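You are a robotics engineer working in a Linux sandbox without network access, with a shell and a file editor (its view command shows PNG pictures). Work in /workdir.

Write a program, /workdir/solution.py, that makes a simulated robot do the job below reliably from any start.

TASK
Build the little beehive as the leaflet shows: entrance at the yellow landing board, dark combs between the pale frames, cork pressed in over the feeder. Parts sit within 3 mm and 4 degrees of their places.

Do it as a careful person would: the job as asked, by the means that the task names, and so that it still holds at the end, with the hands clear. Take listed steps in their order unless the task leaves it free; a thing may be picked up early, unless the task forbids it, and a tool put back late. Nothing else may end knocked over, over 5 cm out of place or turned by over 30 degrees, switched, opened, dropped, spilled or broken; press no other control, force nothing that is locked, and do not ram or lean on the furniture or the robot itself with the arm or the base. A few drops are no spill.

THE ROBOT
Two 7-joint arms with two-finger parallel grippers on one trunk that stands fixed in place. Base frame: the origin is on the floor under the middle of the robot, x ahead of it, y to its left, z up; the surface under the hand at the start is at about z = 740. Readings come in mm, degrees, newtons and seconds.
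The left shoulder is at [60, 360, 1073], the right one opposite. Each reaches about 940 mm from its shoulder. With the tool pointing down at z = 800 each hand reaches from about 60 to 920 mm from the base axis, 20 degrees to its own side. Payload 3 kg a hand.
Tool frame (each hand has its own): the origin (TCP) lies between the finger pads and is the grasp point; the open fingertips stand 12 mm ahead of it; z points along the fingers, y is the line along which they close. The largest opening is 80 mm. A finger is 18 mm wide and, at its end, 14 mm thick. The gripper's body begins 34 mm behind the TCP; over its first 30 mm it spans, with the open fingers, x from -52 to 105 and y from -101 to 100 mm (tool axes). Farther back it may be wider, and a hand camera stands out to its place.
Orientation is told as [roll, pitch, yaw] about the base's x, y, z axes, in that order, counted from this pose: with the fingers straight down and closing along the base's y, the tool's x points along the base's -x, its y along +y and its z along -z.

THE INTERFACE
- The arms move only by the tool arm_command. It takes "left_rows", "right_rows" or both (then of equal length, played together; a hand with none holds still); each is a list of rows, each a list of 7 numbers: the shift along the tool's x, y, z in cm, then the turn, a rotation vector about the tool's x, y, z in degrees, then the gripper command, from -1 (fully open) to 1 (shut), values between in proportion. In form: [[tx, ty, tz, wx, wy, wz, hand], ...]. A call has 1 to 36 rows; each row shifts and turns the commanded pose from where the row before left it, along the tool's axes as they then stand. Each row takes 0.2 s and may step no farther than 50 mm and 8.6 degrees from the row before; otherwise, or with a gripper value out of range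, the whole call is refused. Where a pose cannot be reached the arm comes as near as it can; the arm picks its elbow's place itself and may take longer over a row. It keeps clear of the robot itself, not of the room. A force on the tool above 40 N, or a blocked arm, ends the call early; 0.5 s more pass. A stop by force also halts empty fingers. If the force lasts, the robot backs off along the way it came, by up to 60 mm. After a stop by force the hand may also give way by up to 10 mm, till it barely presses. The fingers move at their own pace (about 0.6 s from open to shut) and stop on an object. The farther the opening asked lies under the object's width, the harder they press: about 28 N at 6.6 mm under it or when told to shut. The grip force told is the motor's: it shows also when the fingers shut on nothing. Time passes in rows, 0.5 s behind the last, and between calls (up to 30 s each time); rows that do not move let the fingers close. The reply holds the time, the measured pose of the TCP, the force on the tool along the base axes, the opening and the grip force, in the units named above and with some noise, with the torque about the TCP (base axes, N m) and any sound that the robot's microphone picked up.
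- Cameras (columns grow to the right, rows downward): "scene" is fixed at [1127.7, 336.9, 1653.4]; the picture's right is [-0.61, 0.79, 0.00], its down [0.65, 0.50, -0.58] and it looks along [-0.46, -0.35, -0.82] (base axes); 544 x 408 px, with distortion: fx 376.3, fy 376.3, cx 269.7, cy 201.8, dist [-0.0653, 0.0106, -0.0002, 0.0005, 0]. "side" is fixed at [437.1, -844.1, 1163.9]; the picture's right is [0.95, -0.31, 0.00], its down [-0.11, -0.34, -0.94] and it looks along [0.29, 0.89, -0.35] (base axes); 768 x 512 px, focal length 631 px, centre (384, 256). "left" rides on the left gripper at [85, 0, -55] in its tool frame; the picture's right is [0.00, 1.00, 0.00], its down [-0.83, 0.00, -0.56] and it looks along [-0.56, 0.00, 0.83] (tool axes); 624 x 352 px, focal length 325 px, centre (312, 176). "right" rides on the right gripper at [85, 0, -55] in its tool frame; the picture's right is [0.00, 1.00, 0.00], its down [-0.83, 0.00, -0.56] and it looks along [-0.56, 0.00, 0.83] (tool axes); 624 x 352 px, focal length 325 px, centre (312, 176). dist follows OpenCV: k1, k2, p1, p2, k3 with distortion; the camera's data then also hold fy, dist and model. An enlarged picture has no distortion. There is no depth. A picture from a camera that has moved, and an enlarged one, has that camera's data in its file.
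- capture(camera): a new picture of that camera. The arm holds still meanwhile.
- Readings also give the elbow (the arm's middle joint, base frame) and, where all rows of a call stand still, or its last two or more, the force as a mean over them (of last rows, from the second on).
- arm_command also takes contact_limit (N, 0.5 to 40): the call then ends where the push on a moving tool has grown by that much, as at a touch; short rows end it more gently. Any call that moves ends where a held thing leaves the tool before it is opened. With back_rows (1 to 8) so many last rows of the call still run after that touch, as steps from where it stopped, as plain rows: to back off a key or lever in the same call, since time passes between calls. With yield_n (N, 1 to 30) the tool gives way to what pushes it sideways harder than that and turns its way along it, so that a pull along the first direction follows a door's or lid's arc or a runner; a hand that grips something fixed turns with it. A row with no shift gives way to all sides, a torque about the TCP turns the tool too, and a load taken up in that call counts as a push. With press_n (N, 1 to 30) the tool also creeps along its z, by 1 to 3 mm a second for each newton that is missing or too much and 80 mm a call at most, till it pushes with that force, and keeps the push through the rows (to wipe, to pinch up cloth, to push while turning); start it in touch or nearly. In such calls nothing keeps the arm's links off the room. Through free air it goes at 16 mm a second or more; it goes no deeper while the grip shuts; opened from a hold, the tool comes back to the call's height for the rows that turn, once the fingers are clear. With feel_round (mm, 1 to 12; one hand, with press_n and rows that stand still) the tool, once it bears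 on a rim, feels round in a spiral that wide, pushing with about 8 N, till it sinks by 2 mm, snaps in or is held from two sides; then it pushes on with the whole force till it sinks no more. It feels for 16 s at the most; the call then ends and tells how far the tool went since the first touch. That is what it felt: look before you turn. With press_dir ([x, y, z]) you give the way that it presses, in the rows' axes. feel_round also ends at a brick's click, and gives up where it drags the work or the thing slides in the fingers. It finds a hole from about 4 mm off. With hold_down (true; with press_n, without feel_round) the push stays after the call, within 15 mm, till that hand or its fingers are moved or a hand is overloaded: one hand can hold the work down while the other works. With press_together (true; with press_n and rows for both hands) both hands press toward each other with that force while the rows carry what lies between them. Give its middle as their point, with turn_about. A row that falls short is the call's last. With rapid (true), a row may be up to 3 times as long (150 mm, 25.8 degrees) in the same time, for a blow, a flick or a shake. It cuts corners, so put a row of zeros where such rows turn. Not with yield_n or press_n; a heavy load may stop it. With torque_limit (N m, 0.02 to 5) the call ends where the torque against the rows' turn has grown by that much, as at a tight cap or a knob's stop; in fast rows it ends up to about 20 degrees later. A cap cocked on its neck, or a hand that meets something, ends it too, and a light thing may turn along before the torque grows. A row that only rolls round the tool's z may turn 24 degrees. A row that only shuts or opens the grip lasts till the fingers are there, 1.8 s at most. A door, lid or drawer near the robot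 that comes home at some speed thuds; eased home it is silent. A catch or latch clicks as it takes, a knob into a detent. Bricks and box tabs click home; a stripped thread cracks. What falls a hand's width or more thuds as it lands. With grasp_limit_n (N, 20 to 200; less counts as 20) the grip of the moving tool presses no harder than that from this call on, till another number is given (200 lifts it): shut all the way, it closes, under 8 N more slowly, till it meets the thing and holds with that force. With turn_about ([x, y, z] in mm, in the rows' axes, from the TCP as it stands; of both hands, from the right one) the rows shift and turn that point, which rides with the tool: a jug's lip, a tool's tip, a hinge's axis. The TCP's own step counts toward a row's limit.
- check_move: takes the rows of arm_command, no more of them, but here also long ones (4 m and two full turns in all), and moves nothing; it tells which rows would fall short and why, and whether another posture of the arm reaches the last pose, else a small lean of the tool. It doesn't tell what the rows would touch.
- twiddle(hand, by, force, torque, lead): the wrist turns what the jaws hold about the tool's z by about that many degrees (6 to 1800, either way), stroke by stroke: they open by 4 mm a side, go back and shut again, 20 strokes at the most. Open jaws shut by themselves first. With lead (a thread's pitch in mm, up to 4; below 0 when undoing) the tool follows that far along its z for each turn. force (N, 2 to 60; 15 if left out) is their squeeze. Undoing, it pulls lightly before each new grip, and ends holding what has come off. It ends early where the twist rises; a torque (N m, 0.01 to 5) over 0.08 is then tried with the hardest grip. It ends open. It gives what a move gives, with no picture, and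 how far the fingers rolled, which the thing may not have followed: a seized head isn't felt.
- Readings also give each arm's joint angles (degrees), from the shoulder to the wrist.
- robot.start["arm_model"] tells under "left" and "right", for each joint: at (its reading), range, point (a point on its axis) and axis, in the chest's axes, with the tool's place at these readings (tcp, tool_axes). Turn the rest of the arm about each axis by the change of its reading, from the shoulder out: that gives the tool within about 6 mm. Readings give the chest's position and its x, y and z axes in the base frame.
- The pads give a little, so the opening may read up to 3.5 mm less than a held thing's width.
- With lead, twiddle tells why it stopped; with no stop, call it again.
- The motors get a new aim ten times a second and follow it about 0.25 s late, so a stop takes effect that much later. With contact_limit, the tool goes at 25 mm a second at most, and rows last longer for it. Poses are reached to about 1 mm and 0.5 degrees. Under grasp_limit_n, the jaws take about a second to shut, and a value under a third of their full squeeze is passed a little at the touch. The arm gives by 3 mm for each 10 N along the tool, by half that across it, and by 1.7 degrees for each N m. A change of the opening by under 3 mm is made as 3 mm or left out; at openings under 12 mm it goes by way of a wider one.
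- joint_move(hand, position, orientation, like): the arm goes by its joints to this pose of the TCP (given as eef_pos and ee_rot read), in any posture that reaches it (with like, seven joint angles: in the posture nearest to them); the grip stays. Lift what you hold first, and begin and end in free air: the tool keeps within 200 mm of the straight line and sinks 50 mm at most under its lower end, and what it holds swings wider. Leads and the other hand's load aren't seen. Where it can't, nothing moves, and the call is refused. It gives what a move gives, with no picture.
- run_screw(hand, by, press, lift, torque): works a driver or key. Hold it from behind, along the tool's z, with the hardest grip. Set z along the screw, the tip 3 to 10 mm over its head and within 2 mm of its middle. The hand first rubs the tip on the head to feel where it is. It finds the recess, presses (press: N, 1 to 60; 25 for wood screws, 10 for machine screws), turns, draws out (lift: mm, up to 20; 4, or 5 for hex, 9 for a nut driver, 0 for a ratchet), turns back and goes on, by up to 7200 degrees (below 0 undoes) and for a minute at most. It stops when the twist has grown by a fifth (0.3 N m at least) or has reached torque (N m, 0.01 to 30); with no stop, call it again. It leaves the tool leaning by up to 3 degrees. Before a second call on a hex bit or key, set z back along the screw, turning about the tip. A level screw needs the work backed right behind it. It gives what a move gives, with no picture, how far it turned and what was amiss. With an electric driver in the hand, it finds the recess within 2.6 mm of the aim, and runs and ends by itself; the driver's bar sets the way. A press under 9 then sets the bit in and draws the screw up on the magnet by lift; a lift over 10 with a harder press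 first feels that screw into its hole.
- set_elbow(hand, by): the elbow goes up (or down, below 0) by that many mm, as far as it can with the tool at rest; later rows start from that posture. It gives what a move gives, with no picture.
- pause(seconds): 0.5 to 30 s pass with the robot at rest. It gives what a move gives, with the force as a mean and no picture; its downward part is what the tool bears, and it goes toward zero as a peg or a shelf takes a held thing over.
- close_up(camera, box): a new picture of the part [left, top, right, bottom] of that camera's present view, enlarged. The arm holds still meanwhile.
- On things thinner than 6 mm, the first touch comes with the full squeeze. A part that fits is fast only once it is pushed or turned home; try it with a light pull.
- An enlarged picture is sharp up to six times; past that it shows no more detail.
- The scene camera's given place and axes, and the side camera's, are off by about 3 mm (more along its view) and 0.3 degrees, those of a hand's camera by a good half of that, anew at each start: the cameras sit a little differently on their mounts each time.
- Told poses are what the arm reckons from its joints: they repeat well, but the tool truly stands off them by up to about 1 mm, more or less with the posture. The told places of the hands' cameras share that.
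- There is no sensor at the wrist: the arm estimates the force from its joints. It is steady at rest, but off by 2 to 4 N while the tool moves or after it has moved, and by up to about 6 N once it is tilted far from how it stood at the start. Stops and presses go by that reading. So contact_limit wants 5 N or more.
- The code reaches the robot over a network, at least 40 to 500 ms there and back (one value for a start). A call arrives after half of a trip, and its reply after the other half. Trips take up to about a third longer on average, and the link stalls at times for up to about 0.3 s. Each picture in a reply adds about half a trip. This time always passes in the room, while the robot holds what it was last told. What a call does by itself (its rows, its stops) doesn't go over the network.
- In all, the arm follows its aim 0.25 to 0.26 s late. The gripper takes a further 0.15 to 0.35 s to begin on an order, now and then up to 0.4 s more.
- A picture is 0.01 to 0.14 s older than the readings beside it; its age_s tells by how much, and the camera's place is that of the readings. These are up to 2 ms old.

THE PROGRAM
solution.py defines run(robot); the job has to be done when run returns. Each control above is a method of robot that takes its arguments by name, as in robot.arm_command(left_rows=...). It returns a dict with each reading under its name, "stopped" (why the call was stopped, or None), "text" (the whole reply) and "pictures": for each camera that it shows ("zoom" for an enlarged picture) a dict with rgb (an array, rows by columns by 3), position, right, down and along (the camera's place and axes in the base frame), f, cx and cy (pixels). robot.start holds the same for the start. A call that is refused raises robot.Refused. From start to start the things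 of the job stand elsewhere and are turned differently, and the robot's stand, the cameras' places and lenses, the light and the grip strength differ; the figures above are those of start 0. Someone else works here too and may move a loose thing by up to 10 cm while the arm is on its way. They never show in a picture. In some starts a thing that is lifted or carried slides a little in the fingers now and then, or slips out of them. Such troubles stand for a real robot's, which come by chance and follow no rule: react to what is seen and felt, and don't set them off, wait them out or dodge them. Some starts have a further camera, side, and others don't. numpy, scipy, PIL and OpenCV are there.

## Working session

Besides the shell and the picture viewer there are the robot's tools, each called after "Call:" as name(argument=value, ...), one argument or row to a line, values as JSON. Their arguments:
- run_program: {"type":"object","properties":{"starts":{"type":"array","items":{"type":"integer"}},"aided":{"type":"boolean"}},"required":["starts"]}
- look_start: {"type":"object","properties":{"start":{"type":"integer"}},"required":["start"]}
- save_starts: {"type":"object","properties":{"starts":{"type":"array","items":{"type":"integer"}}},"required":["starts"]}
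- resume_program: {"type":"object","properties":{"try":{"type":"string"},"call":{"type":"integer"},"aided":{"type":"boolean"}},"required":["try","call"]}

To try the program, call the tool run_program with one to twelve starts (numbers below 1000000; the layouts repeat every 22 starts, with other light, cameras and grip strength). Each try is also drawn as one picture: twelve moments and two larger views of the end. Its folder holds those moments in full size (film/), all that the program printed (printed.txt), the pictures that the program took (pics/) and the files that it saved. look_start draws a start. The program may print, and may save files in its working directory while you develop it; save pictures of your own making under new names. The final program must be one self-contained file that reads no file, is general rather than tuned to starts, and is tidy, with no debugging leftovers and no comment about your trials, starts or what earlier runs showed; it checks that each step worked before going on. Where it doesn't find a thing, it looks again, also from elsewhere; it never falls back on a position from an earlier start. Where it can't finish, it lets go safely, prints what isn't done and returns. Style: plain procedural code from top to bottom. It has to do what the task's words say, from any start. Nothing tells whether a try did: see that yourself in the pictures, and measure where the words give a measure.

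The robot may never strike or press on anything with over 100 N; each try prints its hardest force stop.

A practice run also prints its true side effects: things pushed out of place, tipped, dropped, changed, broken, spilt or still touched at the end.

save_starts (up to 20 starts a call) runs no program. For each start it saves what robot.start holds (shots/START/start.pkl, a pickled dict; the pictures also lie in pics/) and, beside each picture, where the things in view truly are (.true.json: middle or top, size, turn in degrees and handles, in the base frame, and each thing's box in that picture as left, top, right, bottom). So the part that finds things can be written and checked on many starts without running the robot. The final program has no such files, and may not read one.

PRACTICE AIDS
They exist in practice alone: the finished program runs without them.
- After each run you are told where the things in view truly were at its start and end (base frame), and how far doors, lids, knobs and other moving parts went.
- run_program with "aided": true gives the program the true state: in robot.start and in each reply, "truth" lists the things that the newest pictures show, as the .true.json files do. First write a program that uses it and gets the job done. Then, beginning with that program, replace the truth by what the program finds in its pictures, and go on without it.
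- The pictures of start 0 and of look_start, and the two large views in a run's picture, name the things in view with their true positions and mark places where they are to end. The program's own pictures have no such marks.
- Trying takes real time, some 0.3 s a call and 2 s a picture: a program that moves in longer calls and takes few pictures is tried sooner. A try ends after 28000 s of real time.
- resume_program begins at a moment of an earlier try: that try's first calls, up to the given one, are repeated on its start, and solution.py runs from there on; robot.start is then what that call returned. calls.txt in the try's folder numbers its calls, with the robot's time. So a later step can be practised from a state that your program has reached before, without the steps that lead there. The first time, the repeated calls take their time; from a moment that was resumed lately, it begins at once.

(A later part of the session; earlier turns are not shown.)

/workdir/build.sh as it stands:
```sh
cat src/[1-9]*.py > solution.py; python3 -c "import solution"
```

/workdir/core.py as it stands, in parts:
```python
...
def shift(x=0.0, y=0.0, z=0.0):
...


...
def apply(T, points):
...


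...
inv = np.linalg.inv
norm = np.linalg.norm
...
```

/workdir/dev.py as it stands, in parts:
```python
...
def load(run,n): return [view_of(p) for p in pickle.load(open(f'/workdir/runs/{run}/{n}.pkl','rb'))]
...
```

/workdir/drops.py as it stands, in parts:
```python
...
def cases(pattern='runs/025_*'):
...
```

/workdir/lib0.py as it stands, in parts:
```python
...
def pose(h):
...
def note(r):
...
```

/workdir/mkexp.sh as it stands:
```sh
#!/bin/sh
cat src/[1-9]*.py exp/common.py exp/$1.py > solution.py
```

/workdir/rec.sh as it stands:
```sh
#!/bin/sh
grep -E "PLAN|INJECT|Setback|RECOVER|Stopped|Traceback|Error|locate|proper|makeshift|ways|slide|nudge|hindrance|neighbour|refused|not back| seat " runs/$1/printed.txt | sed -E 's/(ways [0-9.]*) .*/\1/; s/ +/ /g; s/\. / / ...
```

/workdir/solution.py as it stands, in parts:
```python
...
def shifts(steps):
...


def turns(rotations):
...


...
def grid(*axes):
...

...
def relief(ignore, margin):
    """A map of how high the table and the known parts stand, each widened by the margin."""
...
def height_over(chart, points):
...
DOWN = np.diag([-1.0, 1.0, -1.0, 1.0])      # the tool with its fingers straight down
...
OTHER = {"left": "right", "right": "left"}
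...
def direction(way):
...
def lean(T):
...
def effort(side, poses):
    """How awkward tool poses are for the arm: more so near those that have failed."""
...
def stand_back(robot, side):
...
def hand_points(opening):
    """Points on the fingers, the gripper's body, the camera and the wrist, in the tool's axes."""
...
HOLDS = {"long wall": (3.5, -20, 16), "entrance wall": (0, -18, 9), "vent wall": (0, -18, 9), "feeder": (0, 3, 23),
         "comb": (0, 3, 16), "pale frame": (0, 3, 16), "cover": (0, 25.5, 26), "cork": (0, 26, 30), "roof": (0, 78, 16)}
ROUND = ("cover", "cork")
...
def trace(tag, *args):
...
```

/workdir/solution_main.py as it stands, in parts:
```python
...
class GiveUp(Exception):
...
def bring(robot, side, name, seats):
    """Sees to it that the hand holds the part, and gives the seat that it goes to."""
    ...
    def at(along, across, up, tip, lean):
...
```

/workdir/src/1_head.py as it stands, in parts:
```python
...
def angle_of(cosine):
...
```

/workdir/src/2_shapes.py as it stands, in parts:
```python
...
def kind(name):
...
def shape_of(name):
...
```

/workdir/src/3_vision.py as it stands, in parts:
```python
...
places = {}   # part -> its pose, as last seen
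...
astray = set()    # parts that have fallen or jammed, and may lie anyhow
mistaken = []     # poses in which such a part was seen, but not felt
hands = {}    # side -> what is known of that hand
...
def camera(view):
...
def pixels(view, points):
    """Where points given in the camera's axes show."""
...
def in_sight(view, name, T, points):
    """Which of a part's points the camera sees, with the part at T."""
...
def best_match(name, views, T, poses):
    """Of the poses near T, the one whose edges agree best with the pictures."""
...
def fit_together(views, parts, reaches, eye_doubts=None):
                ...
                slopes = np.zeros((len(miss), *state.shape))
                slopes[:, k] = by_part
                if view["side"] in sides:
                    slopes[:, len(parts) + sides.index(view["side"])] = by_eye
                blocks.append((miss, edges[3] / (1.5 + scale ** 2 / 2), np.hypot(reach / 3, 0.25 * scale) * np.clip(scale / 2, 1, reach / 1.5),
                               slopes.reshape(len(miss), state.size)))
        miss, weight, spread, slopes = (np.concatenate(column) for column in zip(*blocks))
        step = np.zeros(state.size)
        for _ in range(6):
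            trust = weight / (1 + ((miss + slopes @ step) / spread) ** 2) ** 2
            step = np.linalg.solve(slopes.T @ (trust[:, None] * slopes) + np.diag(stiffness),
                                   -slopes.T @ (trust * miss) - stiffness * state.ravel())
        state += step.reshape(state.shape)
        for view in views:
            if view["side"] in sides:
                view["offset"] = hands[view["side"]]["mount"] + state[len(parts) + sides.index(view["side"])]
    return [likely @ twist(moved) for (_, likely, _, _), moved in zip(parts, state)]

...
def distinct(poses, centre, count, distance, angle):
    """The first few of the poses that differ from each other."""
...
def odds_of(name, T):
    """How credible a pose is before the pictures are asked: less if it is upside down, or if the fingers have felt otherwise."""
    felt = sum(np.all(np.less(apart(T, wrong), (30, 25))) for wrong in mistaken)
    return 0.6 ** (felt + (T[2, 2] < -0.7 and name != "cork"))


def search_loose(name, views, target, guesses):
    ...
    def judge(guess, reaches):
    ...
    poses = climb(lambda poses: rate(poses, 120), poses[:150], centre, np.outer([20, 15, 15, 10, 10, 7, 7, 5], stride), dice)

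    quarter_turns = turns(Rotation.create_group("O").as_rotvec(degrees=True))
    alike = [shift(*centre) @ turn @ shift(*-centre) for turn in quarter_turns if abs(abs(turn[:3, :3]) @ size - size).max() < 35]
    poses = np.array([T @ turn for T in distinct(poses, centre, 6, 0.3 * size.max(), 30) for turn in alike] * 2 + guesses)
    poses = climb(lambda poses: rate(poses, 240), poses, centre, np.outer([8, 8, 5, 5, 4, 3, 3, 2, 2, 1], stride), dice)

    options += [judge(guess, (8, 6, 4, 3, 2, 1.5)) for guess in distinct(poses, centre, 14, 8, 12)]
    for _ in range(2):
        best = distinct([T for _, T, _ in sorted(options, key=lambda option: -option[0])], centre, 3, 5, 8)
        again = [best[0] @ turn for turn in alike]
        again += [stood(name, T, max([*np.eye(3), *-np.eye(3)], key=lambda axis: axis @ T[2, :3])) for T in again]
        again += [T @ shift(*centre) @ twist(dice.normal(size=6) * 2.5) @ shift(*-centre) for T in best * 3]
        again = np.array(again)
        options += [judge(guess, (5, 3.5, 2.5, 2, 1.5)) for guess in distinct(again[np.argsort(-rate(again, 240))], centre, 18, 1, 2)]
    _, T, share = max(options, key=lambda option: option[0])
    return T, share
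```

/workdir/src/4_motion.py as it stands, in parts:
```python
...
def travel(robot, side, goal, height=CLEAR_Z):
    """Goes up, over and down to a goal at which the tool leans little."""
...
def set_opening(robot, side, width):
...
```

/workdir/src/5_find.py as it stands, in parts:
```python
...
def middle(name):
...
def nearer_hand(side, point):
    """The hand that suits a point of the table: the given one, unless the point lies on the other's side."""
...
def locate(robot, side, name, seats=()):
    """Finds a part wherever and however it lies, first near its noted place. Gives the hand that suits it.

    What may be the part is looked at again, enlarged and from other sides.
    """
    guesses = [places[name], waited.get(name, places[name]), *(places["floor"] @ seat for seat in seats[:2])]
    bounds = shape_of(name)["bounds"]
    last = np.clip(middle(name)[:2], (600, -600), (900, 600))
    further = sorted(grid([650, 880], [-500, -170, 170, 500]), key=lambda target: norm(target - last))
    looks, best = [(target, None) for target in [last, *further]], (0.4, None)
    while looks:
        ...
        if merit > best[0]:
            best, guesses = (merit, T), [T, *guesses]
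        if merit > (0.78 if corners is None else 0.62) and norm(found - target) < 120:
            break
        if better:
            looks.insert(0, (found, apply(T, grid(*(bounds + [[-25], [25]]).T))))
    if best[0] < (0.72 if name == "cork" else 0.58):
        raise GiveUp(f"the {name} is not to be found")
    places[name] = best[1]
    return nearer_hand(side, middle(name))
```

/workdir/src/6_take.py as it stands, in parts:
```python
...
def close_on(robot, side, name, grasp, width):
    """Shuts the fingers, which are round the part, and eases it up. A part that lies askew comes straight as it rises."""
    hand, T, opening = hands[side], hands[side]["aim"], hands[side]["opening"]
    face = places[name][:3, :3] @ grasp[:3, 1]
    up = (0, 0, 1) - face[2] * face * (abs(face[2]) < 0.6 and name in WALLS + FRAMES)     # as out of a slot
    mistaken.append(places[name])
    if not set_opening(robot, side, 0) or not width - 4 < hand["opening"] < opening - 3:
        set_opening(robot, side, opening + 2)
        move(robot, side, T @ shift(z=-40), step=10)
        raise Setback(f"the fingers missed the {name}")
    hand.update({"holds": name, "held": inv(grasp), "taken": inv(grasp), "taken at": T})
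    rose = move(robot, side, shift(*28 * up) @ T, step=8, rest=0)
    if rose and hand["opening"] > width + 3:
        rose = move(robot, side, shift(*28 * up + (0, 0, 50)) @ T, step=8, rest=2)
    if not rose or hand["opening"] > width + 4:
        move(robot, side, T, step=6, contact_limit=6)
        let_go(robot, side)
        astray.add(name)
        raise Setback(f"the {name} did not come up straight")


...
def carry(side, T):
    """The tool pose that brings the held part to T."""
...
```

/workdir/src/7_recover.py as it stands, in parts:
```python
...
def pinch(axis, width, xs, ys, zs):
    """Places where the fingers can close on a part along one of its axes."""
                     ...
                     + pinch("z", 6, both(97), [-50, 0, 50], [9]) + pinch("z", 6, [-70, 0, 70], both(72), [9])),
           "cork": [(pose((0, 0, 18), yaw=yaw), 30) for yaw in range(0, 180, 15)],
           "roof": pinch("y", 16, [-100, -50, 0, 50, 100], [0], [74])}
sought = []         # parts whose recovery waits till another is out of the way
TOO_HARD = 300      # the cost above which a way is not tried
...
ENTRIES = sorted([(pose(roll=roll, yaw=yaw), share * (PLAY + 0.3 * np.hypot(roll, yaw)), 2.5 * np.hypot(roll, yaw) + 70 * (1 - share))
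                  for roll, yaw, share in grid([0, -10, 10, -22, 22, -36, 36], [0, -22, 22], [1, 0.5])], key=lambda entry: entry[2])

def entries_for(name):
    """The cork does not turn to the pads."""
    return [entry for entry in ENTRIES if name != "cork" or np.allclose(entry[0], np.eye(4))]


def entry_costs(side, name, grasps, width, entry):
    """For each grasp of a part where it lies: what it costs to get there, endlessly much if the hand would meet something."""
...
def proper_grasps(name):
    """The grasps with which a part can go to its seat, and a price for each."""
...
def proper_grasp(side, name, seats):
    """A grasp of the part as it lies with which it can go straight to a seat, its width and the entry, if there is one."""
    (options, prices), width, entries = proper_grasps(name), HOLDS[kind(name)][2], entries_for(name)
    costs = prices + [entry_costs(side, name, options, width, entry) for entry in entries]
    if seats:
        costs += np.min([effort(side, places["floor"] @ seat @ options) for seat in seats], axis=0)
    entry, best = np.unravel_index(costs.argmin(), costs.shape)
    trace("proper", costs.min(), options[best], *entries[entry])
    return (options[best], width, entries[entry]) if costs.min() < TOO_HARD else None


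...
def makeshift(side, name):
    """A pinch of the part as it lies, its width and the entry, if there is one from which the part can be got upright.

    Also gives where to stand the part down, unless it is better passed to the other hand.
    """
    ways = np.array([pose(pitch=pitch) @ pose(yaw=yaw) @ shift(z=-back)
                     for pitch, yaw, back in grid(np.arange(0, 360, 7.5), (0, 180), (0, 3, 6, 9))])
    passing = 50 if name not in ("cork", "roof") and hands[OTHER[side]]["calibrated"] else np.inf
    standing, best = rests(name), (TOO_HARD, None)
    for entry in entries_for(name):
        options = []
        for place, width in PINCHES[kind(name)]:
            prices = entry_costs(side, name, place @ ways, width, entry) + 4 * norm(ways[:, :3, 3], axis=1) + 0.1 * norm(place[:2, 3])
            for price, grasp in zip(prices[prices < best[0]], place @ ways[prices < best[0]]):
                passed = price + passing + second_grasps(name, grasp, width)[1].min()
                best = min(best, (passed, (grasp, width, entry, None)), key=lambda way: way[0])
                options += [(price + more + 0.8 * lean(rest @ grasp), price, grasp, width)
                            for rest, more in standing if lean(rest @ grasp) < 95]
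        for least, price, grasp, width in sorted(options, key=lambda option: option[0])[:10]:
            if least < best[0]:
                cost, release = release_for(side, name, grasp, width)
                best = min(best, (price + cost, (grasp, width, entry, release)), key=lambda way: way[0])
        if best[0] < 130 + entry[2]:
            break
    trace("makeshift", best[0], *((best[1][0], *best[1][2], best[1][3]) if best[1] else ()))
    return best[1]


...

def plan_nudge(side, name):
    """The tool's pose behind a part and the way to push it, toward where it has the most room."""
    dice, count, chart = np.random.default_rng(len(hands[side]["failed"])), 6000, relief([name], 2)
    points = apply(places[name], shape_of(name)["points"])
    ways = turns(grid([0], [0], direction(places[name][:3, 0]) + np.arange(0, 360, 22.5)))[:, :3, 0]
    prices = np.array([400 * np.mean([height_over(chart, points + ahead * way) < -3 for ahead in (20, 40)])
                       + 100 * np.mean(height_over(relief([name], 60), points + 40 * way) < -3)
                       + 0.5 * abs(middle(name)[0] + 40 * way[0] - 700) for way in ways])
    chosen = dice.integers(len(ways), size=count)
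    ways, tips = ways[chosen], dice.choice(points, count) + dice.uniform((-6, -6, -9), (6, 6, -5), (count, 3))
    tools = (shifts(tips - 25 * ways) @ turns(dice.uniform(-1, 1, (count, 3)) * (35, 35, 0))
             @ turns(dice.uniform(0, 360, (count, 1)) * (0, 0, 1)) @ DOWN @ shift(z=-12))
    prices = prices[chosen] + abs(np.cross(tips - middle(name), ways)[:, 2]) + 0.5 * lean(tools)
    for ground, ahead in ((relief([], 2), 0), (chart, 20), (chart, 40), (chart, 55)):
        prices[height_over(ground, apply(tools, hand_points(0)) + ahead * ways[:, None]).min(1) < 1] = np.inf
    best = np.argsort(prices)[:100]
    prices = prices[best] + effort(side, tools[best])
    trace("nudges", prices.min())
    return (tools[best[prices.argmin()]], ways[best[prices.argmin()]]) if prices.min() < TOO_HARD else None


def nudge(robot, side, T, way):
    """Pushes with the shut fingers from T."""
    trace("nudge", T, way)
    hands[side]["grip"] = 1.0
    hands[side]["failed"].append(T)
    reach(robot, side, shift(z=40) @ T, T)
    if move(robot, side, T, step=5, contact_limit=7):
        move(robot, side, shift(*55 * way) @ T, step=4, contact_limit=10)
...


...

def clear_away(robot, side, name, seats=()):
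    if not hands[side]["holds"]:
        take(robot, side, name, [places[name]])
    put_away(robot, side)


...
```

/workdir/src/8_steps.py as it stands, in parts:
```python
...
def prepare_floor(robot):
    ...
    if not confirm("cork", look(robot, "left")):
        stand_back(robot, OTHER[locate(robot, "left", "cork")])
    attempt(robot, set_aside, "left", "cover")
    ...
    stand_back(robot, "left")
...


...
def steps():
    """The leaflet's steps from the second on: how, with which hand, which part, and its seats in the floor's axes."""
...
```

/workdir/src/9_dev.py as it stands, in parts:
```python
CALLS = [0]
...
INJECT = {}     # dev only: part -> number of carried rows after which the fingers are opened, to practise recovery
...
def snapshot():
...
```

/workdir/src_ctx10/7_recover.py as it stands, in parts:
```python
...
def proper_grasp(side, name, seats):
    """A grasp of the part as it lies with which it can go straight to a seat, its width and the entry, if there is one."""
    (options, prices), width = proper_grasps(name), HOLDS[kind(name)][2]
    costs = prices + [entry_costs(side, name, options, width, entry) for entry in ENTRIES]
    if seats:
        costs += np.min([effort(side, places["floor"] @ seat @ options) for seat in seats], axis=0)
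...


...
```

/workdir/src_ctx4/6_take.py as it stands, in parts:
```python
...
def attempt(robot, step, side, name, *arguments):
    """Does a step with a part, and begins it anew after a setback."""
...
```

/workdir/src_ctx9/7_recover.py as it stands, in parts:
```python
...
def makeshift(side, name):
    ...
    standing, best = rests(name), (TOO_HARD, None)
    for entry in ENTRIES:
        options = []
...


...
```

```bash
cd /workdir && python3 - <<'E'
p='src/6_take.py'; s=open(p).read()
s=s.replace('''    mistaken.append(places[name])
    if not set_opening(robot, side, 0) or not width - 4 < hand["opening"] < opening - 3:
''','''    if not set_opening(robot, side, 0) or not width - 4 < hand["opening"] < opening - 3:
        mistaken.append((name, places[name]))
''')
s=s.replace('''    if not rose or hand["opening"] > width + 4:
''','''    if not rose or hand["opening"] > width + 4:
        mistaken.append((name, T @ inv(grasp)))
''')
open(p,'w').write(s)
p='src/3_vision.py'; s=open(p).read()
s=s.replace("mistaken = []     # poses in which such a part was seen, but not felt","mistaken = []     # parts, each with a pose in which it was seen but not felt")
s=s.replace("for wrong in mistaken)","for other, wrong in mistaken if other == name)")
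open(p,'w').write(s)
E
cat > loop.sh <<'E'
#!/bin/sh
# loop.sh RUN CALL PART COUNT SEED: from a step snapshot, drops PART again and again and recovers it; saves cases.pkl
cat > exp/loop.py <<F
RUN, CALL, PART, COUNT, SEED = "$1", $2, "$3", $4, $5
F
cat exp/loopbody.py >> exp/loop.py
sh mkexp.sh loop
E
cat > exp/loopbody.py <<'E'
CASES, PICS = [], {}
_view_of, _search_loose = view_of, search_loose


def view_of(picture, side):
    v = _view_of(picture, side)
    v["rgb"] = picture["rgb"]
    return v


def keep_cases(robot):
    global search_loose

    def search_loose(name, views, target, guesses):
        T, merit = _search_loose(name, views, target, guesses)
        t = robot.log[-1][1].get("truth", [])
        t = t["things"] if isinstance(t, dict) else t
        key = {"comb": "comb", "pale frame": "foundation", "feeder": "feeder"}.get(kind(name), kind(name))
        c = apply(T, shape_of(name)["bounds"].mean(0))
        t = sorted([{k: v for k, v in x.items() if k != "box"} for x in t if key in x["name"]], key=lambda x: norm(c - x["centre"]))
        print(f"#{CALLS[0]} TRUE locate", [(x["centre"], x.get("tilt"), x.get("yaw")) for x in t[:1]], "est", c.round(0), round(float(angle_of(T[2, 2]))))
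        CASES.append({"name": name, "target": target, "guesses": guesses, "T": T, "merit": merit, "truth": t, "call": CALLS[0], "snap": snapshot(),
                      "views": [{**{k: v for k, v in view.items() if k not in ("image", "lines", "tints", "rgb")},
                                 "png": cv2.imencode(".png", view["rgb"])[1]} for view in views]})
        return T, merit


def _run(robot):
    import pickle
    sn = pickle.load(open(f"/workdir/runs/{RUN}/snaps.pkl", "rb"))
    snap = [x for (tag, c), x in sn.items() if c == CALL][-1][-1]
    for k in ("places", "built", "waited", "hands", "astray"):
        globals()[k].update(snap[k])
    note(robot.start)
    CALLS[0] = CALL
    keep_cases(robot)
    dice = np.random.default_rng(SEED)
    step, side, name, seats = [s for s in steps() if s[2] == PART][0]
    home = places[name].copy()

    def get(robot, side, name, seats):
        bring(robot, side, name, seats)
        raise StopIteration(side)
    try:
        for k in range(COUNT + 1):
            try:
                attempt(robot, get, side, name, seats)
                print("SEATED")
                break
            except StopIteration as got:
                holder = got.value
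            print(f"#{CALLS[0]} GOT {k} Setback")
            if k == COUNT:
                break
            share = dice.choice([0, 0, 1]) * dice.uniform(0, 0.6) if name != "cork" else dice.uniform(0, 1)
            goal = shift(*share * (places["floor"] @ seats[0] - home)[:3, 3] * (1, 1, 0)) @ home
            if name == "cork":
                goal[0, 3] = max(goal[0, 3], 650)
            up = dice.uniform(60, 130) if share == 0 else 145
            T = carry(holder, shift(*dice.normal(0, 4, 2), up) @ goal @ pose((0, 0, 0), *dice.normal(0, 14 if name == "cork" else 4, 2)))
            try:
                travel(robot, holder, T)
                hands[holder]["holds"] = None
                set_opening(robot, holder, hands[holder]["opening"] + 24)
                print(f"#{CALLS[0]} INJECT {name}", T[:3, 3].round(0))
            except Setback as e:
                print("Setback:", e)
            astray.add(name)
        if hands[holder]["holds"]:
            attempt(robot, step, holder, name, seats)
        print("DONE")
    except GiveUp as e:
        print("Stopped:", e)
    finally:
        pickle.dump(CASES[:36], open("cases.pkl", "wb"))
E
sh loop.sh 042_start75 331 cork 8 1; python3 -c "
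import pickle;s=pickle.load(open('runs/042_start75/snaps.pkl','rb'));print([k for k in s if k[1]>320])
l=pickle.load(open('runs/042_start75/replies.pkl','rb'))[1];print(l[333][1]['truth'] if 'truth' in l[333][1] else l[332][1].get('truth'))" | cut -c1-900
```

```text
[('step', 331), ('recover', 347), ('locate', 355), ('step', 390)]
[{'name': 'hive floor', 'centre': [671.0, -13.0, 802.0], 'size': [252.0, 154.0, 125.0], 'yaw': -100.0, 'tilt': 0, 'foot_top_z': [740.0, 865.0]}, {'name': 'long wall', 'centre': [606.0, -21.0, 812.0], 'size': [177.0, 16.0, 105.0], 'yaw': -100.0, 'tilt': 0, 'foot_top_z': [760.0, 865.0]}, {'name': 'long wall', 'centre': [729.0, -42.0, 812.0], 'size': [177.0, 16.0, 105.0], 'yaw': 80.0, 'tilt': 0, 'foot_top_z': [760.0, 865.0]}, {'name': 'entrance wall', 'centre': [684.0, 63.0, 812.0], 'size': [117.0, 9.0, 105.0], 'yaw': -10.0, 'tilt': 0, 'foot_top_z': [760.0, 865.0]}, {'name': 'vent wall', 'centre': [652.0, -125.0, 812.0], 'size': [117.0, 9.0, 105.0], 'yaw': -10.0, 'tilt': 0, 'foot_top_z': [760.0, 865.0]}, {'name': 'foundation frame', 'centre': [679.0, 32.0, 812.0], 'size': [121.0, 16.0, 89.0], 'yaw': -10.0, 'tilt': 0, 'foot_top_z': [768.0, 857.0]}, {'name': 'comb frame', 'centre': [668.0, -3
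```

Call:
resume_program(
  try="042_start75",
  call=331,
  aided=true,
)

```text
start 75: the program ran to its end; ended at 1222 s after 153 calls; force stops 1, the hardest at 44 N; side effects: none; picture: runs/044_start75/film.png
truly, at the start (base frame, mm): hive floor middle [857.0, -12.0, 802.0], turned -88.0 degrees; long wall middle [768.0, 295.0, 802.0], turned 90.0 degrees; long wall middle [820.0, 294.0, 802.0], turned 90.0 degrees; entrance wall middle [668.0, 296.0, 802.0], turned -90.0 degrees; vent wall middle [720.0, 295.0, 802.0], turned -90.0 degrees; foundation frame middle [622.0, -418.0, 794.0], turned -4.0 degrees; comb frame middle [631.0, -268.0, 794.0], turned -4.0 degrees; comb frame middle [635.0, -218.0, 794.0], turned -4.0 degrees; foundation frame middle [625.0, -368.0, 794.0], turned -4.0 degrees; frame feeder middle [628.0, -318.0, 794.0], turned -4.0 degrees; inner cover middle [645.0, -41.0, 757.0], turned -85.0 degrees; hive roof middle [821.0, -302.0, 780.0], turned -92.0 degrees; cork middle [603.0, 128.0, 752.0], turned -111.0 degrees; slotted stand middle [628.0, -318.0, 754.0], turned -4.0 degrees; slotted stand middle [746.0, 295.0, 754.0], turned -90.0 degrees
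truly, at the end (base frame, mm): hive floor middle [671.0, -13.0, 802.0], turned -100.0 degrees; long wall middle [606.0, -21.0, 812.0], turned -100.0 degrees; long wall middle [729.0, -42.0, 812.0], turned 80.0 degrees; entrance wall middle [684.0, 63.0, 812.0], turned -10.0 degrees; vent wall middle [652.0, -125.0, 812.0], turned -10.0 degrees; foundation frame middle [679.0, 32.0, 812.0], turned -10.0 degrees; comb frame middle [668.0, -31.0, 812.0], turned -10.0 degrees; comb frame middle [673.0, -1.0, 812.0], turned -10.0 degrees; foundation frame middle [662.0, -63.0, 812.0], turned -10.0 degrees; frame feeder middle [657.0, -95.0, 812.0], turned -10.0 degrees; inner cover middle [668.0, -31.0, 876.0], turned -100.0 degrees; hive roof middle [800.0, -492.0, 780.0], turned -121.0 degrees; cork middle [697.0, -168.0, 753.0], turned 154.0 degrees; slotted stand middle [628.0, -318.0, 754.0], turned -4.0 degrees
 makeshift 300
#484 hindrance None
#484 nudges inf
Stopped: the cork lies where it cannot be taken
```

```bash
cd /workdir && sh rec.sh 044_start75 0 135 | grep -v "proper inf"; grep "stopped in" runs/044_start75/printed.txt | sed -E 's/ +/ /g' | cut -c1-200
```

```text
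#339 GOT 0 Setback
#341 INJECT cork [646 9 909.]
#341 RECOVER cork
#349 TRUE locate [([654.0, 16.0, 883.0], 0, -110.0)] est [653 16 891.] 167
#349 locate cork [ 650.7 14.2 903.1 -172.3 -10.5 3.9] 0.54 
#355 TRUE locate [([654.0, 16.0, 883.0], 0, -110.0)] est [654 17 883.] 1
#355 locate cork [ 653.9 17 871.1 1 0.7 -139.9] 0.89 
#355 proper 2.25 [ 0 0 26 180 0 -60.] [0 0 0 0 0 0.] 16.00 0.00
#365 GOT 1 Setback
#367 INJECT cork [646 40 911.]
#367 RECOVER cork
#374 TRUE locate [([648.0, 37.0, 883.0], 0, -161.0)] est [648 38 884.] 3
#374 locate cork [ 647.6 38.3 871.5 -2.5 2.3 -141.4] 0.86 
#374 proper 3.32 [ 0 0 26 180 0 -45.] [0 0 0 0 0 0.] 16.00 0.00
#384 GOT 2 Setback
#386 INJECT cork [655 -43 911.]
#386 RECOVER cork
#393 TRUE locate [([636.0, -104.0, 884.0], 180, -161.0)] est [ 636 -103 884.] 179
#393 locate cork [ 636 -103.3 895.9 -179.4 0.7 -93.2] 0.86 
#393 makeshift 300
#393 hindrance None
#393 nudges 23.74
#393 nudge [ 612.8 -75.3 899.6 -177.3 -1.7 -122.6] [ 0.67 -0.75 -0 ]
#395 refused
Setback: the right arm did not get into its posture
#410 TRUE locate [([636.0, -104.0, 884.0], 180, -161.0)] est [ 637 -104 884.] 179
#410 locate cork [ 636.7 -103.6 896 -179.3 -0.6 -95.4] 0.86 
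#410 makeshift 300
#410 hindrance None
#410 nudges 26.28
#410 nudge [ 606.9 -93.5 899.7 -179.1 3.8 167.7] [ 0.88 -0.47 -0 ]
#425 TRUE locate [([677.0, -115.0, 883.0], 180, -165.0)] est [ 677 -115 884.] 179
#425 locate cork [ 676.9 -114.9 896 179 -0.2 15.9] 0.89 
#425 makeshift 300
#425 hindrance None
#425 nudges 15.81
#425 nudge [661.5 -89 902.4 171.6 -5.4 -22.1] [ 0.62 -0.78 0 ]
#440 TRUE locate [([702.0, -134.0, 883.0], 180, -161.0)] est [ 702 -134 884.] 180
#440 locate cork [ 701.9 -134.5 896.4 -179.7 0.2 -135.5] 0.91 
#440 makeshift 300
#440 hindrance None
#440 nudges 13.47
#440 nudge [ 706.1 -99.6 903 -174 -3.7 -176.6] [-0.01 -1 -0 ]
#455 TRUE locate [([697.0, -168.0, 753.0], 62, 154.0)] est [ 700 -166 754.] 81
#455 locate cork [ 711.8 -164.7 751.8 -76.4 50.1 108.4] 0.57 
#461 TRUE locate [([697.0, -168.0, 753.0], 62, 154.0)] est [ 697 -169 753.] 62
#461 locate cork [ 695.2 -179.3 747.5 -61.5 -10.8 -14.6] 0.89 
#461 makeshift 300
#461 hindrance roof
Setback: the roof slipped out of the fingers
#478 TRUE locate [([697.0, -168.0, 753.0], 62, 154.0)] est [ 698 -169 753.] 67
#478 locate cork [ 697.3 -180.1 747.9 31.7 -62.5 -127 ] 0.69 
#484 TRUE locate [([697.0, -168.0, 753.0], 62, 154.0)] est [ 697 -169 754.] 62
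#484 locate cork [ 695.2 -179.2 747.9 24.5 -59.3 -126.4] 0.91 
#484 makeshift 300
#484 hindrance None
#484 nudges inf
Stopped: the cork lies where it cannot be taken
 #396 t895.9 r n18 [ 613.9 -285.6 1120.7 -1.8 0.7 36.5] err [ 177.4 -115.2 -20.1 -1.3 -0.2 20.9] F [ 1.3 1.5 -1.3] w 10.1 stopped in row 12 (right hand): the force on the tool passed its limit at 44 N
 #432 t1040.8 r n15 [ 684.6 -120. 903. 8.2 5.3 157.7] err [-14.7 -6.6 -2.9 0.2 -0.1 0.2] F [ 1.6 0.7 -2.2] w 0.0 stopped in row 12 (right hand): the force on the tool changed by as much as was 
```

View /workdir/runs/044_start75/film.png

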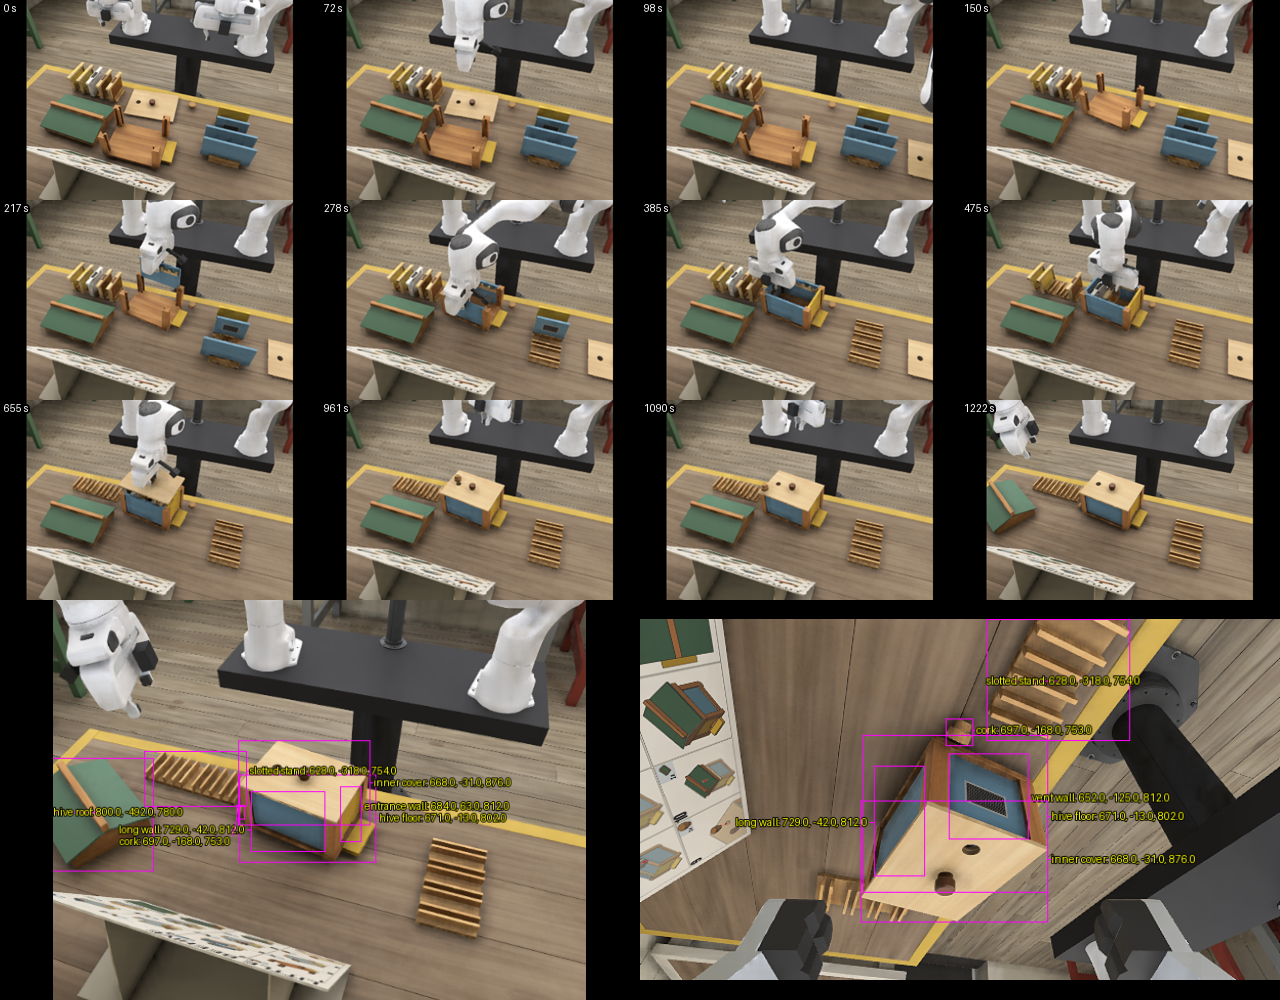

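```bash
cd /workdir && python3 - <<'E'
p='src/7_recover.py'; s=open(p).read()
s=s.replace('''           "cork": [(pose((0, 0, 18), yaw=yaw), 30) for yaw in range(0, 180, 15)],
''','''           "cork": ([(pose((0, 0, z), yaw=yaw), 30) for z, yaw in grid([13, 19], np.arange(0, 180, 15))]
                    + pinch("z", 25, [0], [0], [12.5])),
''')
s=s.replace('''def entries_for(name):
    """The cork does not turn to the pads."""
    return [entry for entry in ENTRIES if name != "cork" or np.allclose(entry[0], np.eye(4))]


''','')
s=s.replace('''    (options, prices), width, entries = proper_grasps(name), HOLDS[kind(name)][2], entries_for(name)
''','''    (options, prices), width = proper_grasps(name), HOLDS[kind(name)][2]
    entries = [entry for entry in ENTRIES if name not in ROUND or np.allclose(entry[0], np.eye(4))]     # round things stay askew
''')
s=s.replace("for entry in entries_for(name):","for entry in ENTRIES:")
s=s.replace('''def clear_away(robot, side, name, seats=()):
''','''def clear_away(robot, side, name, seats=()):
    stand_back(robot, OTHER[side])
''')
old=s[s.index("def plan_nudge"):s.index("def nudge(")]
new='''def plan_nudge(side, name):
    """The tool's pose behind a part and the way to push it, toward where it has the most room."""
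    dice, count = np.random.default_rng(len(hands[side]["failed"])), 6000
    points, chart, whole = apply(places[name], shape_of(name)["points"]), relief([name], 2), relief([], 2)
    ways = turns(grid([0], [0], direction(places[name][:3, 0]) + np.arange(0, 360, 22.5)))[:, :3, 0]
    crowding = np.array([400 * np.mean([height_over(chart, points + ahead * way) < -3 for ahead in (20, 40)])
                         + 100 * np.mean(height_over(relief([name], 60), points + 40 * way) < -3)
                         + 0.5 * abs(middle(name)[0] + 40 * way[0] - 700) for way in ways])
    for _ in range(12):
        chosen = dice.integers(len(ways), size=count)
        tips = dice.choice(points, count) + dice.uniform((-6, -6, -9), (6, 6, -5), (count, 3))
        tools = (shifts(tips - 25 * ways[chosen]) @ turns(dice.uniform(-1, 1, (count, 3)) * (40, 40, 0))
                 @ turns(dice.uniform(0, 360, (count, 1)) * (0, 0, 1)) @ DOWN @ shift(z=-12))
        prices = crowding[chosen] + abs(np.cross(tips - middle(name), ways[chosen])[:, 2]) + 0.5 * lean(tools)
        best = np.argsort(prices)
        for ground, ahead in ((whole, 0), (chart, 20), (chart, 40), (chart, 55)):
            best = best[height_over(ground, apply(tools[best], hand_points(0)) + ahead * ways[chosen[best], None]).min(1) > 1]
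        prices = prices[best[:100]] + effort(side, tools[best[:100]])
        trace("nudges", prices.min(initial=np.inf))
        if prices.min(initial=np.inf) < TOO_HARD:
            return tools[best[prices.argmin()]], ways[chosen[best[prices.argmin()]]]
    return None


'''
s=s.replace(old,new)
open(p,'w').write(s)
p='src/5_find.py'; s=open(p).read()
s=s.replace('''    places[name] = best[1]
    return nearer_hand(side, middle(name))
''','''    places[name] = best[1]
    side = nearer_hand(side, middle(name))
    stand_back(robot, OTHER[side])
    return side
''')
s=s.replace("Gives the hand that suits it.\n","Gives the hand that suits it; the other stands back.\n")
open(p,'w').write(s)
p='src/8_steps.py'; s=open(p).read()
s=s.replace('''        stand_back(robot, OTHER[locate(robot, "left", "cork")])''','''        locate(robot, "left", "cork")''')
open(p,'w').write(s)
E
sh build.sh
cat > tcase.py <<'E'
"""tcase.py RUN plan|see [calls]: offline tests on a loop run's cases"""
import sys,pickle,time,numpy as np,cv2,copy
import solution as S
def load(c):
    for k in ("places","built","waited","hands"): getattr(S,k).clear(); getattr(S,k).update(copy.deepcopy(c['snap'][k]))
    S.astray.clear(); S.astray.update(c['snap']['astray'])
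    vs=[]
    for v in c['views']:
        rgb=cv2.imdecode(v['png'],1); T=v['told']
        w=S.view_of({'rgb':rgb,'right':T[:3,0],'down':T[:3,1],'along':T[:3,2],'position':T[:3,3],'f':v['f'],'cx':v['centre'][0]+.5,'cy':v['centre'][1]+.5},v['side'])
        w.update({k:x for k,x in v.items() if k!='png'}); w['rgb']=rgb; vs.append(w)
    return vs
if __name__=='__main__':
    tr=S.trace
    for run in sys.argv[1].split(','):
      for c in pickle.load(open(f'runs/{run}/cases.pkl','rb')):
        if sys.argv[3:] and str(c['call']) not in sys.argv[3:]: continue
        vs=load(c); name=c['name']; S.CALLS[0]=c['call']; t0=time.time()
        if sys.argv[2]=='plan':
            S.places[name]=c['T']; side=S.nearer_hand(vs[0]['side'],S.middle(name))
            for h in S.hands.values(): h['failed']=[]
            S.proper_grasp(side,name,[]) or S.makeshift(side,name) or S.plan_nudge(side,name)
        else:
            S.trace=lambda *a:None
            T,m=S.search_loose(name,vs,c['target'],c['guesses']); mid=S.apply(T,S.shape_of(name)['bounds'].mean(0))
            t=min(c['truth'],key=lambda t:np.linalg.norm(mid-t['centre'])) if c['truth'] else None
            if t: d=np.linalg.norm(mid-t['centre']); e=S.angle_of(T[2,2])-t['tilt']; print(run,c['call'],name,f"was {c['merit']:.2f} now {m:.2f} d {d:.1f} tilt {t['tilt']} {e:+.0f} {time.time()-t0:.0f}s",'WRONG'*int(d>3.5 or abs(e)>8))
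E
export OMP_NUM_THREADS=1 OPENBLAS_NUM_THREADS=1; time python3 tcase.py 044_start75 plan 393 461 484 | sed -E 's/ +/ /g'
```

```text
#393 proper inf [ 0. 0. 26. 180. 0. 180.] [0. 0. 0. 0. 0. 0.] 16.00 0.00
#393 makeshift 163.21 [ 5.8 0. 11.4 -0. 75. 180. ] [0. 0. 0. 0. 0. 0.] 16.00 0.00 [ 729.4 -560. 760.8 -180. 15. -180. ]
#461 proper inf [ 0. 0. 26. 180. 0. 180.] [0. 0. 0. 0. 0. 0.] 16.00 0.00
#461 makeshift 300
#461 nudges inf
#461 nudges inf
#461 nudges inf
#461 nudges inf
#461 nudges inf
#461 nudges inf
#461 nudges inf
#461 nudges inf
#461 nudges inf
#461 nudges inf
#461 nudges inf
#461 nudges inf
#484 proper inf [ 0. 0. 26. 180. 0. 180.] [0. 0. 0. 0. 0. 0.] 16.00 0.00
#484 makeshift 300
#484 nudges inf
#484 nudges inf
#484 nudges inf
#484 nudges inf
#484 nudges inf
#484 nudges inf
#484 nudges inf
#484 nudges inf
#484 nudges inf
#484 nudges inf
#484 nudges inf
#484 nudges inf
real	1m8.172s
user	1m7.140s
sys	0m0.950s
```

```bash
cd /workdir && sed -i 's/    for _ in range(12):\n        chosen/XX/' src/7_recover.py && python3 - <<'E'
p='src/7_recover.py'; s=open(p).read()
s=s.replace("    for _ in range(12):\n        chosen","    for _ in range(6):\n        chosen")
open(p,'w').write(s)
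E
sh loop.sh 042_start66 333 cork 8 2
```

```text
(no output)
```

Call:
resume_program(
  try="042_start66",
  call=333,
  aided=true,
)

```text
start 66: the program ran to its end; ended at 927 s after 89 calls; force stops 0; side effects: none; picture: runs/045_start66/film.png
truly, at the start (base frame, mm): hive floor middle [846.0, 10.0, 802.0], turned -96.0 degrees; long wall middle [729.0, 327.0, 802.0], turned 115.0 degrees; long wall middle [777.0, 349.0, 802.0], turned 115.0 degrees; entrance wall middle [638.0, 285.0, 802.0], turned -65.0 degrees; vent wall middle [685.0, 307.0, 802.0], turned -65.0 degrees; foundation frame middle [616.0, -391.0, 794.0], turned -5.0 degrees; comb frame middle [628.0, -241.0, 794.0], turned -5.0 degrees; comb frame middle [632.0, -191.0, 794.0], turned -5.0 degrees; foundation frame middle [620.0, -341.0, 794.0], turned -5.0 degrees; frame feeder middle [624.0, -291.0, 794.0], turned -5.0 degrees; inner cover middle [644.0, 11.0, 757.0], turned -82.0 degrees; hive roof middle [828.0, -302.0, 780.0], turned -90.0 degrees; cork middle [705.0, 164.0, 752.0], turned -85.0 degrees; slotted stand middle [624.0, -291.0, 754.0], turned -5.0 degrees; slotted stand middle [709.0, 318.0, 754.0], turned -65.0 degrees
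truly, at the end (base frame, mm): hive floor middle [649.0, -3.0, 802.0], turned -100.0 degrees; long wall middle [584.0, -12.0, 812.0], turned -100.0 degrees; long wall middle [708.0, -32.0, 812.0], turned 80.0 degrees; entrance wall middle [662.0, 73.0, 812.0], turned -10.0 degrees; vent wall middle [630.0, -117.0, 812.0], turned -10.0 degrees; foundation frame middle [657.0, 41.0, 812.0], turned -10.0 degrees; comb frame middle [646.0, -23.0, 812.0], turned -10.0 degrees; comb frame middle [651.0, 10.0, 812.0], turned -10.0 degrees; foundation frame middle [641.0, -53.0, 812.0], turned -10.0 degrees; frame feeder middle [635.0, -85.0, 812.0], turned -10.0 degrees; inner cover middle [645.0, -21.0, 876.0], turned -100.0 degrees; hive roof middle [828.0, -302.0, 780.0], turned -90.0 degrees; cork middle [695.0, 176.0, 753.0], turned -107.0 degrees; slotted stand middle [624.0, -291.0, 754.0], turned -5.0 degrees
locate cork [ 689.8  185.3  765.3 -167.6  -26.5  -90.7] 0.00 
Stopped: the cork is not to be found
```

```bash
cd /workdir && sh rec.sh 045_start66 0 135 | grep -v "proper inf"; cat > shcase.py <<'E'
import sys,pickle,cv2,numpy as np, solution as S
from tcase import load
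rows=[]
for c in pickle.load(open(f'runs/{sys.argv[1]}/cases.pkl','rb')):
    if str(c['call']) in sys.argv[2:]:
        vs=load(c); row=[]; cen=np.array(c['truth'][0]['centre']) if c['truth'] else S.apply(c['T'],S.shape_of(c['name'])['bounds'].mean(0))
        for v in vs:
            p=S.apply(S.inv(S.camera(v)),cen); at=S.pixels(v,p); r=np.ptp(S.shape_of(c['name'])['bounds'],axis=0).max()*v['f']/p[2]*1.1; k=130/r
            im=cv2.warpAffine(v['rgb'][...,::-1].copy(),np.array([[k,0,130-k*at[0]],[0,k,130-k*at[1]]]),(260,260),flags=cv2.INTER_CUBIC)
            pts=S.shape_of(c['name'])['points']; pts=pts[S.in_sight(v,c['name'],c['T'],pts)]
            for q in S.pixels(v,S.apply(S.inv(S.camera(v))@c['T'],pts)): cv2.circle(im,tuple(int(x) for x in (q-at)*k+130),1,(0,255,0),-1)
            row.append(im)
        rows.append(np.hstack(row))
if len(rows)%2: rows.append(rows[0]*0)
cv2.imwrite('v/t.png',np.vstack([np.hstack(rows[k:k+2]) for k in range(0,len(rows),2)]))
E
sh build.sh
```

```text
Setback: the cork slipped out of the fingers
#341 RECOVER cork
#349 TRUE locate [([695.0, 176.0, 753.0], 62, -107.0)] est [693 180 755.] 151
#349 locate cork [689.3 185.1 765.7 156.4 -17.3 0.2] 0.59 
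#355 TRUE locate [([695.0, 176.0, 753.0], 62, -107.0)] est [691 181 759.] 153
#355 locate cork [ 687.4 185.2 770.1 -162.2 20.4 178.6] 0.52 
#361 TRUE locate [([695.0, 176.0, 753.0], 62, -107.0)] est [692 181 758.] 154
#361 locate cork [ 688.3 184.4 768.6 -154.6 -6 -125.6] 0.60 
#367 TRUE locate [([695.0, 176.0, 753.0], 62, -107.0)] est [692 180 755.] 151
#367 locate cork [ 689.8 185.3 765.3 -167.6 -26.5 -90.7] 0.64 
#375 TRUE locate [([695.0, 176.0, 753.0], 62, -107.0)] est [692 180 757.] 145
#375 locate cork [686.2 183.7 767.2 170.2 -33.3 -19 ] 0.52 
#382 TRUE locate [([695.0, 176.0, 753.0], 62, -107.0)] est [ 609 -296 771.] 149
#382 locate cork [ 607.1 -301.8 781.4 -167.6 28.3 -78.6] 0.42 
#389 TRUE locate [([695.0, 176.0, 753.0], 62, -107.0)] est [689 181 757.] 123
#389 locate cork [681.9 188.3 763.1 160.7 -55.2 -20.6] 0.63 
#398 TRUE locate [([695.0, 176.0, 753.0], 62, -107.0)] est [692 180 755.] 151
#398 neighbour roof [ 827.7 -303 739.5 0 -0 89.6] 0.90 False
#398 locate cork [ 689.8 185.3 765.3 -167.6 -26.5 -90.7] 0.00 
#405 TRUE locate [([695.0, 176.0, 753.0], 62, -107.0)] est [691 180 758.] 151
#405 locate cork [689.4 185.8 768.3 170.7 -27.5 -50.9] 0.61 
#416 TRUE locate [([695.0, 176.0, 753.0], 62, -107.0)] est [ 618 -369 780.] 157
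#416 locate cork [ 622.6 -368.8 790.9 -162.9 15.9 52.4] 0.39 
#422 TRUE locate [([695.0, 176.0, 753.0], 62, -107.0)] est [692 180 755.] 151
#422 locate cork [ 689.8 185.3 765.3 -167.6 -26.5 -90.7] 0.00 
Stopped: the cork is not to be found
```

```bash
cd /workdir && python3 shcase.py 045_start66 349 355 367 389
```

```text
(no output)
```

View /workdir/v/t.png

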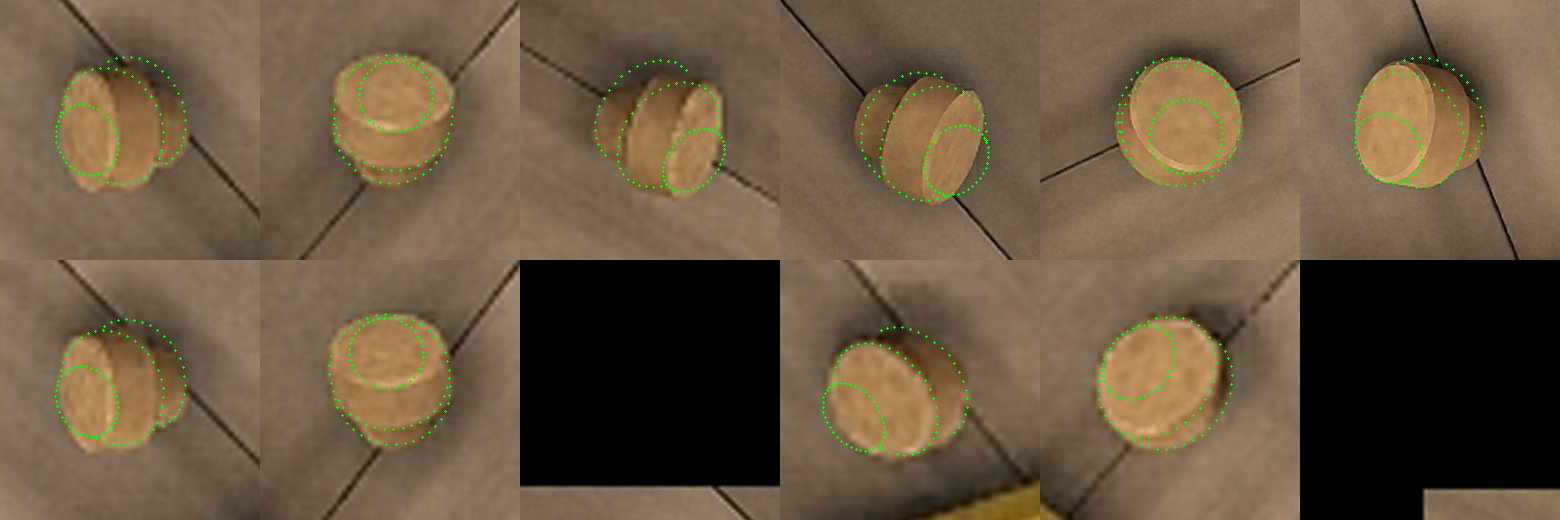

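```bash
cd /workdir && python3 - <<'E'
p='src/3_vision.py'; s=open(p).read()
s=s.replace('''    for _ in range(2):
        best = distinct([T for _, T, _ in sorted(options''','''    if name == "cork":      # which rests on an end, on its rim, or on rim and shaft
        spot, nearby = apply(max(options, key=lambda option: option[0])[1], centre), shifts(grid(*[np.arange(-9, 9.1, 1.5)] * 3))
        for tilt, yaw in [(0, 0), (180, 0), *grid([62, 90], np.arange(0, 360, 20))]:
            T = pose(spot, pitch=tilt, yaw=yaw) @ shift(*-centre)
            options.append(judge(best_match(name, views, T, nearby @ T), (3, 2, 1.5)))
    for _ in range(2):
        best = distinct([T for _, T, _ in sorted(options''')
open(p,'w').write(s)
E
sh build.sh; export OMP_NUM_THREADS=1 OPENBLAS_NUM_THREADS=1; (python3 tcase.py 045_start66 see > v/a.txt &  python3 tcase.py 044_start75 see > v/b.txt; wait); cat v/a.txt v/b.txt
```

```text
045_start66 349 cork was 0.59 now 0.92 d 0.8 tilt 62 -2 17s 
045_start66 355 cork was 0.52 now 0.90 d 1.0 tilt 62 -2 17s 
045_start66 361 cork was 0.60 now 0.88 d 0.8 tilt 62 -2 23s 
045_start66 367 cork was 0.64 now 0.92 d 0.5 tilt 62 -2 16s 
045_start66 375 cork was 0.52 now 0.95 d 0.5 tilt 62 -1 22s 
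045_start66 382 cork was 0.42 now 0.42 d 480.1 tilt 62 +87 21s WRONG
045_start66 389 cork was 0.63 now 0.88 d 0.7 tilt 62 -3 14s 
045_start66 398 cork was 0.00 now 0.00 d 5.1 tilt 62 +89 12s WRONG
045_start66 405 cork was 0.61 now 0.85 d 1.7 tilt 62 -3 22s 
045_start66 416 cork was 0.39 now 0.48 d 549.7 tilt 62 -16 18s WRONG
045_start66 422 cork was 0.00 now 0.00 d 5.1 tilt 62 +89 11s WRONG
044_start75 349 cork was 0.54 now 0.82 d 1.1 tilt 0 +0 22s 
044_start75 355 cork was 0.89 now 0.89 d 1.1 tilt 0 +1 22s 
044_start75 374 cork was 0.86 now 0.86 d 0.9 tilt 0 +3 19s 
044_start75 393 cork was 0.86 now 0.86 d 0.8 tilt 180 -1 21s 
044_start75 410 cork was 0.86 now 0.86 d 0.9 tilt 180 -1 3s 
044_start75 425 cork was 0.89 now 0.89 d 1.0 tilt 180 -1 20s 
044_start75 440 cork was 0.91 now 0.91 d 1.5 tilt 180 -0 20s 
044_start75 455 cork was 0.57 now 0.83 d 0.8 tilt 62 +1 17s 
044_start75 461 cork was 0.89 now 0.89 d 0.9 tilt 62 +0 16s 
044_start75 478 cork was 0.69 now 0.74 d 1.9 tilt 62 -0 15s 
044_start75 484 cork was 0.91 now 0.91 d 0.9 tilt 62 +0 3s 
```

```bash
cd /workdir && sh loop.sh 042_start66 333 cork 8 2
```

```text
(no output)
```

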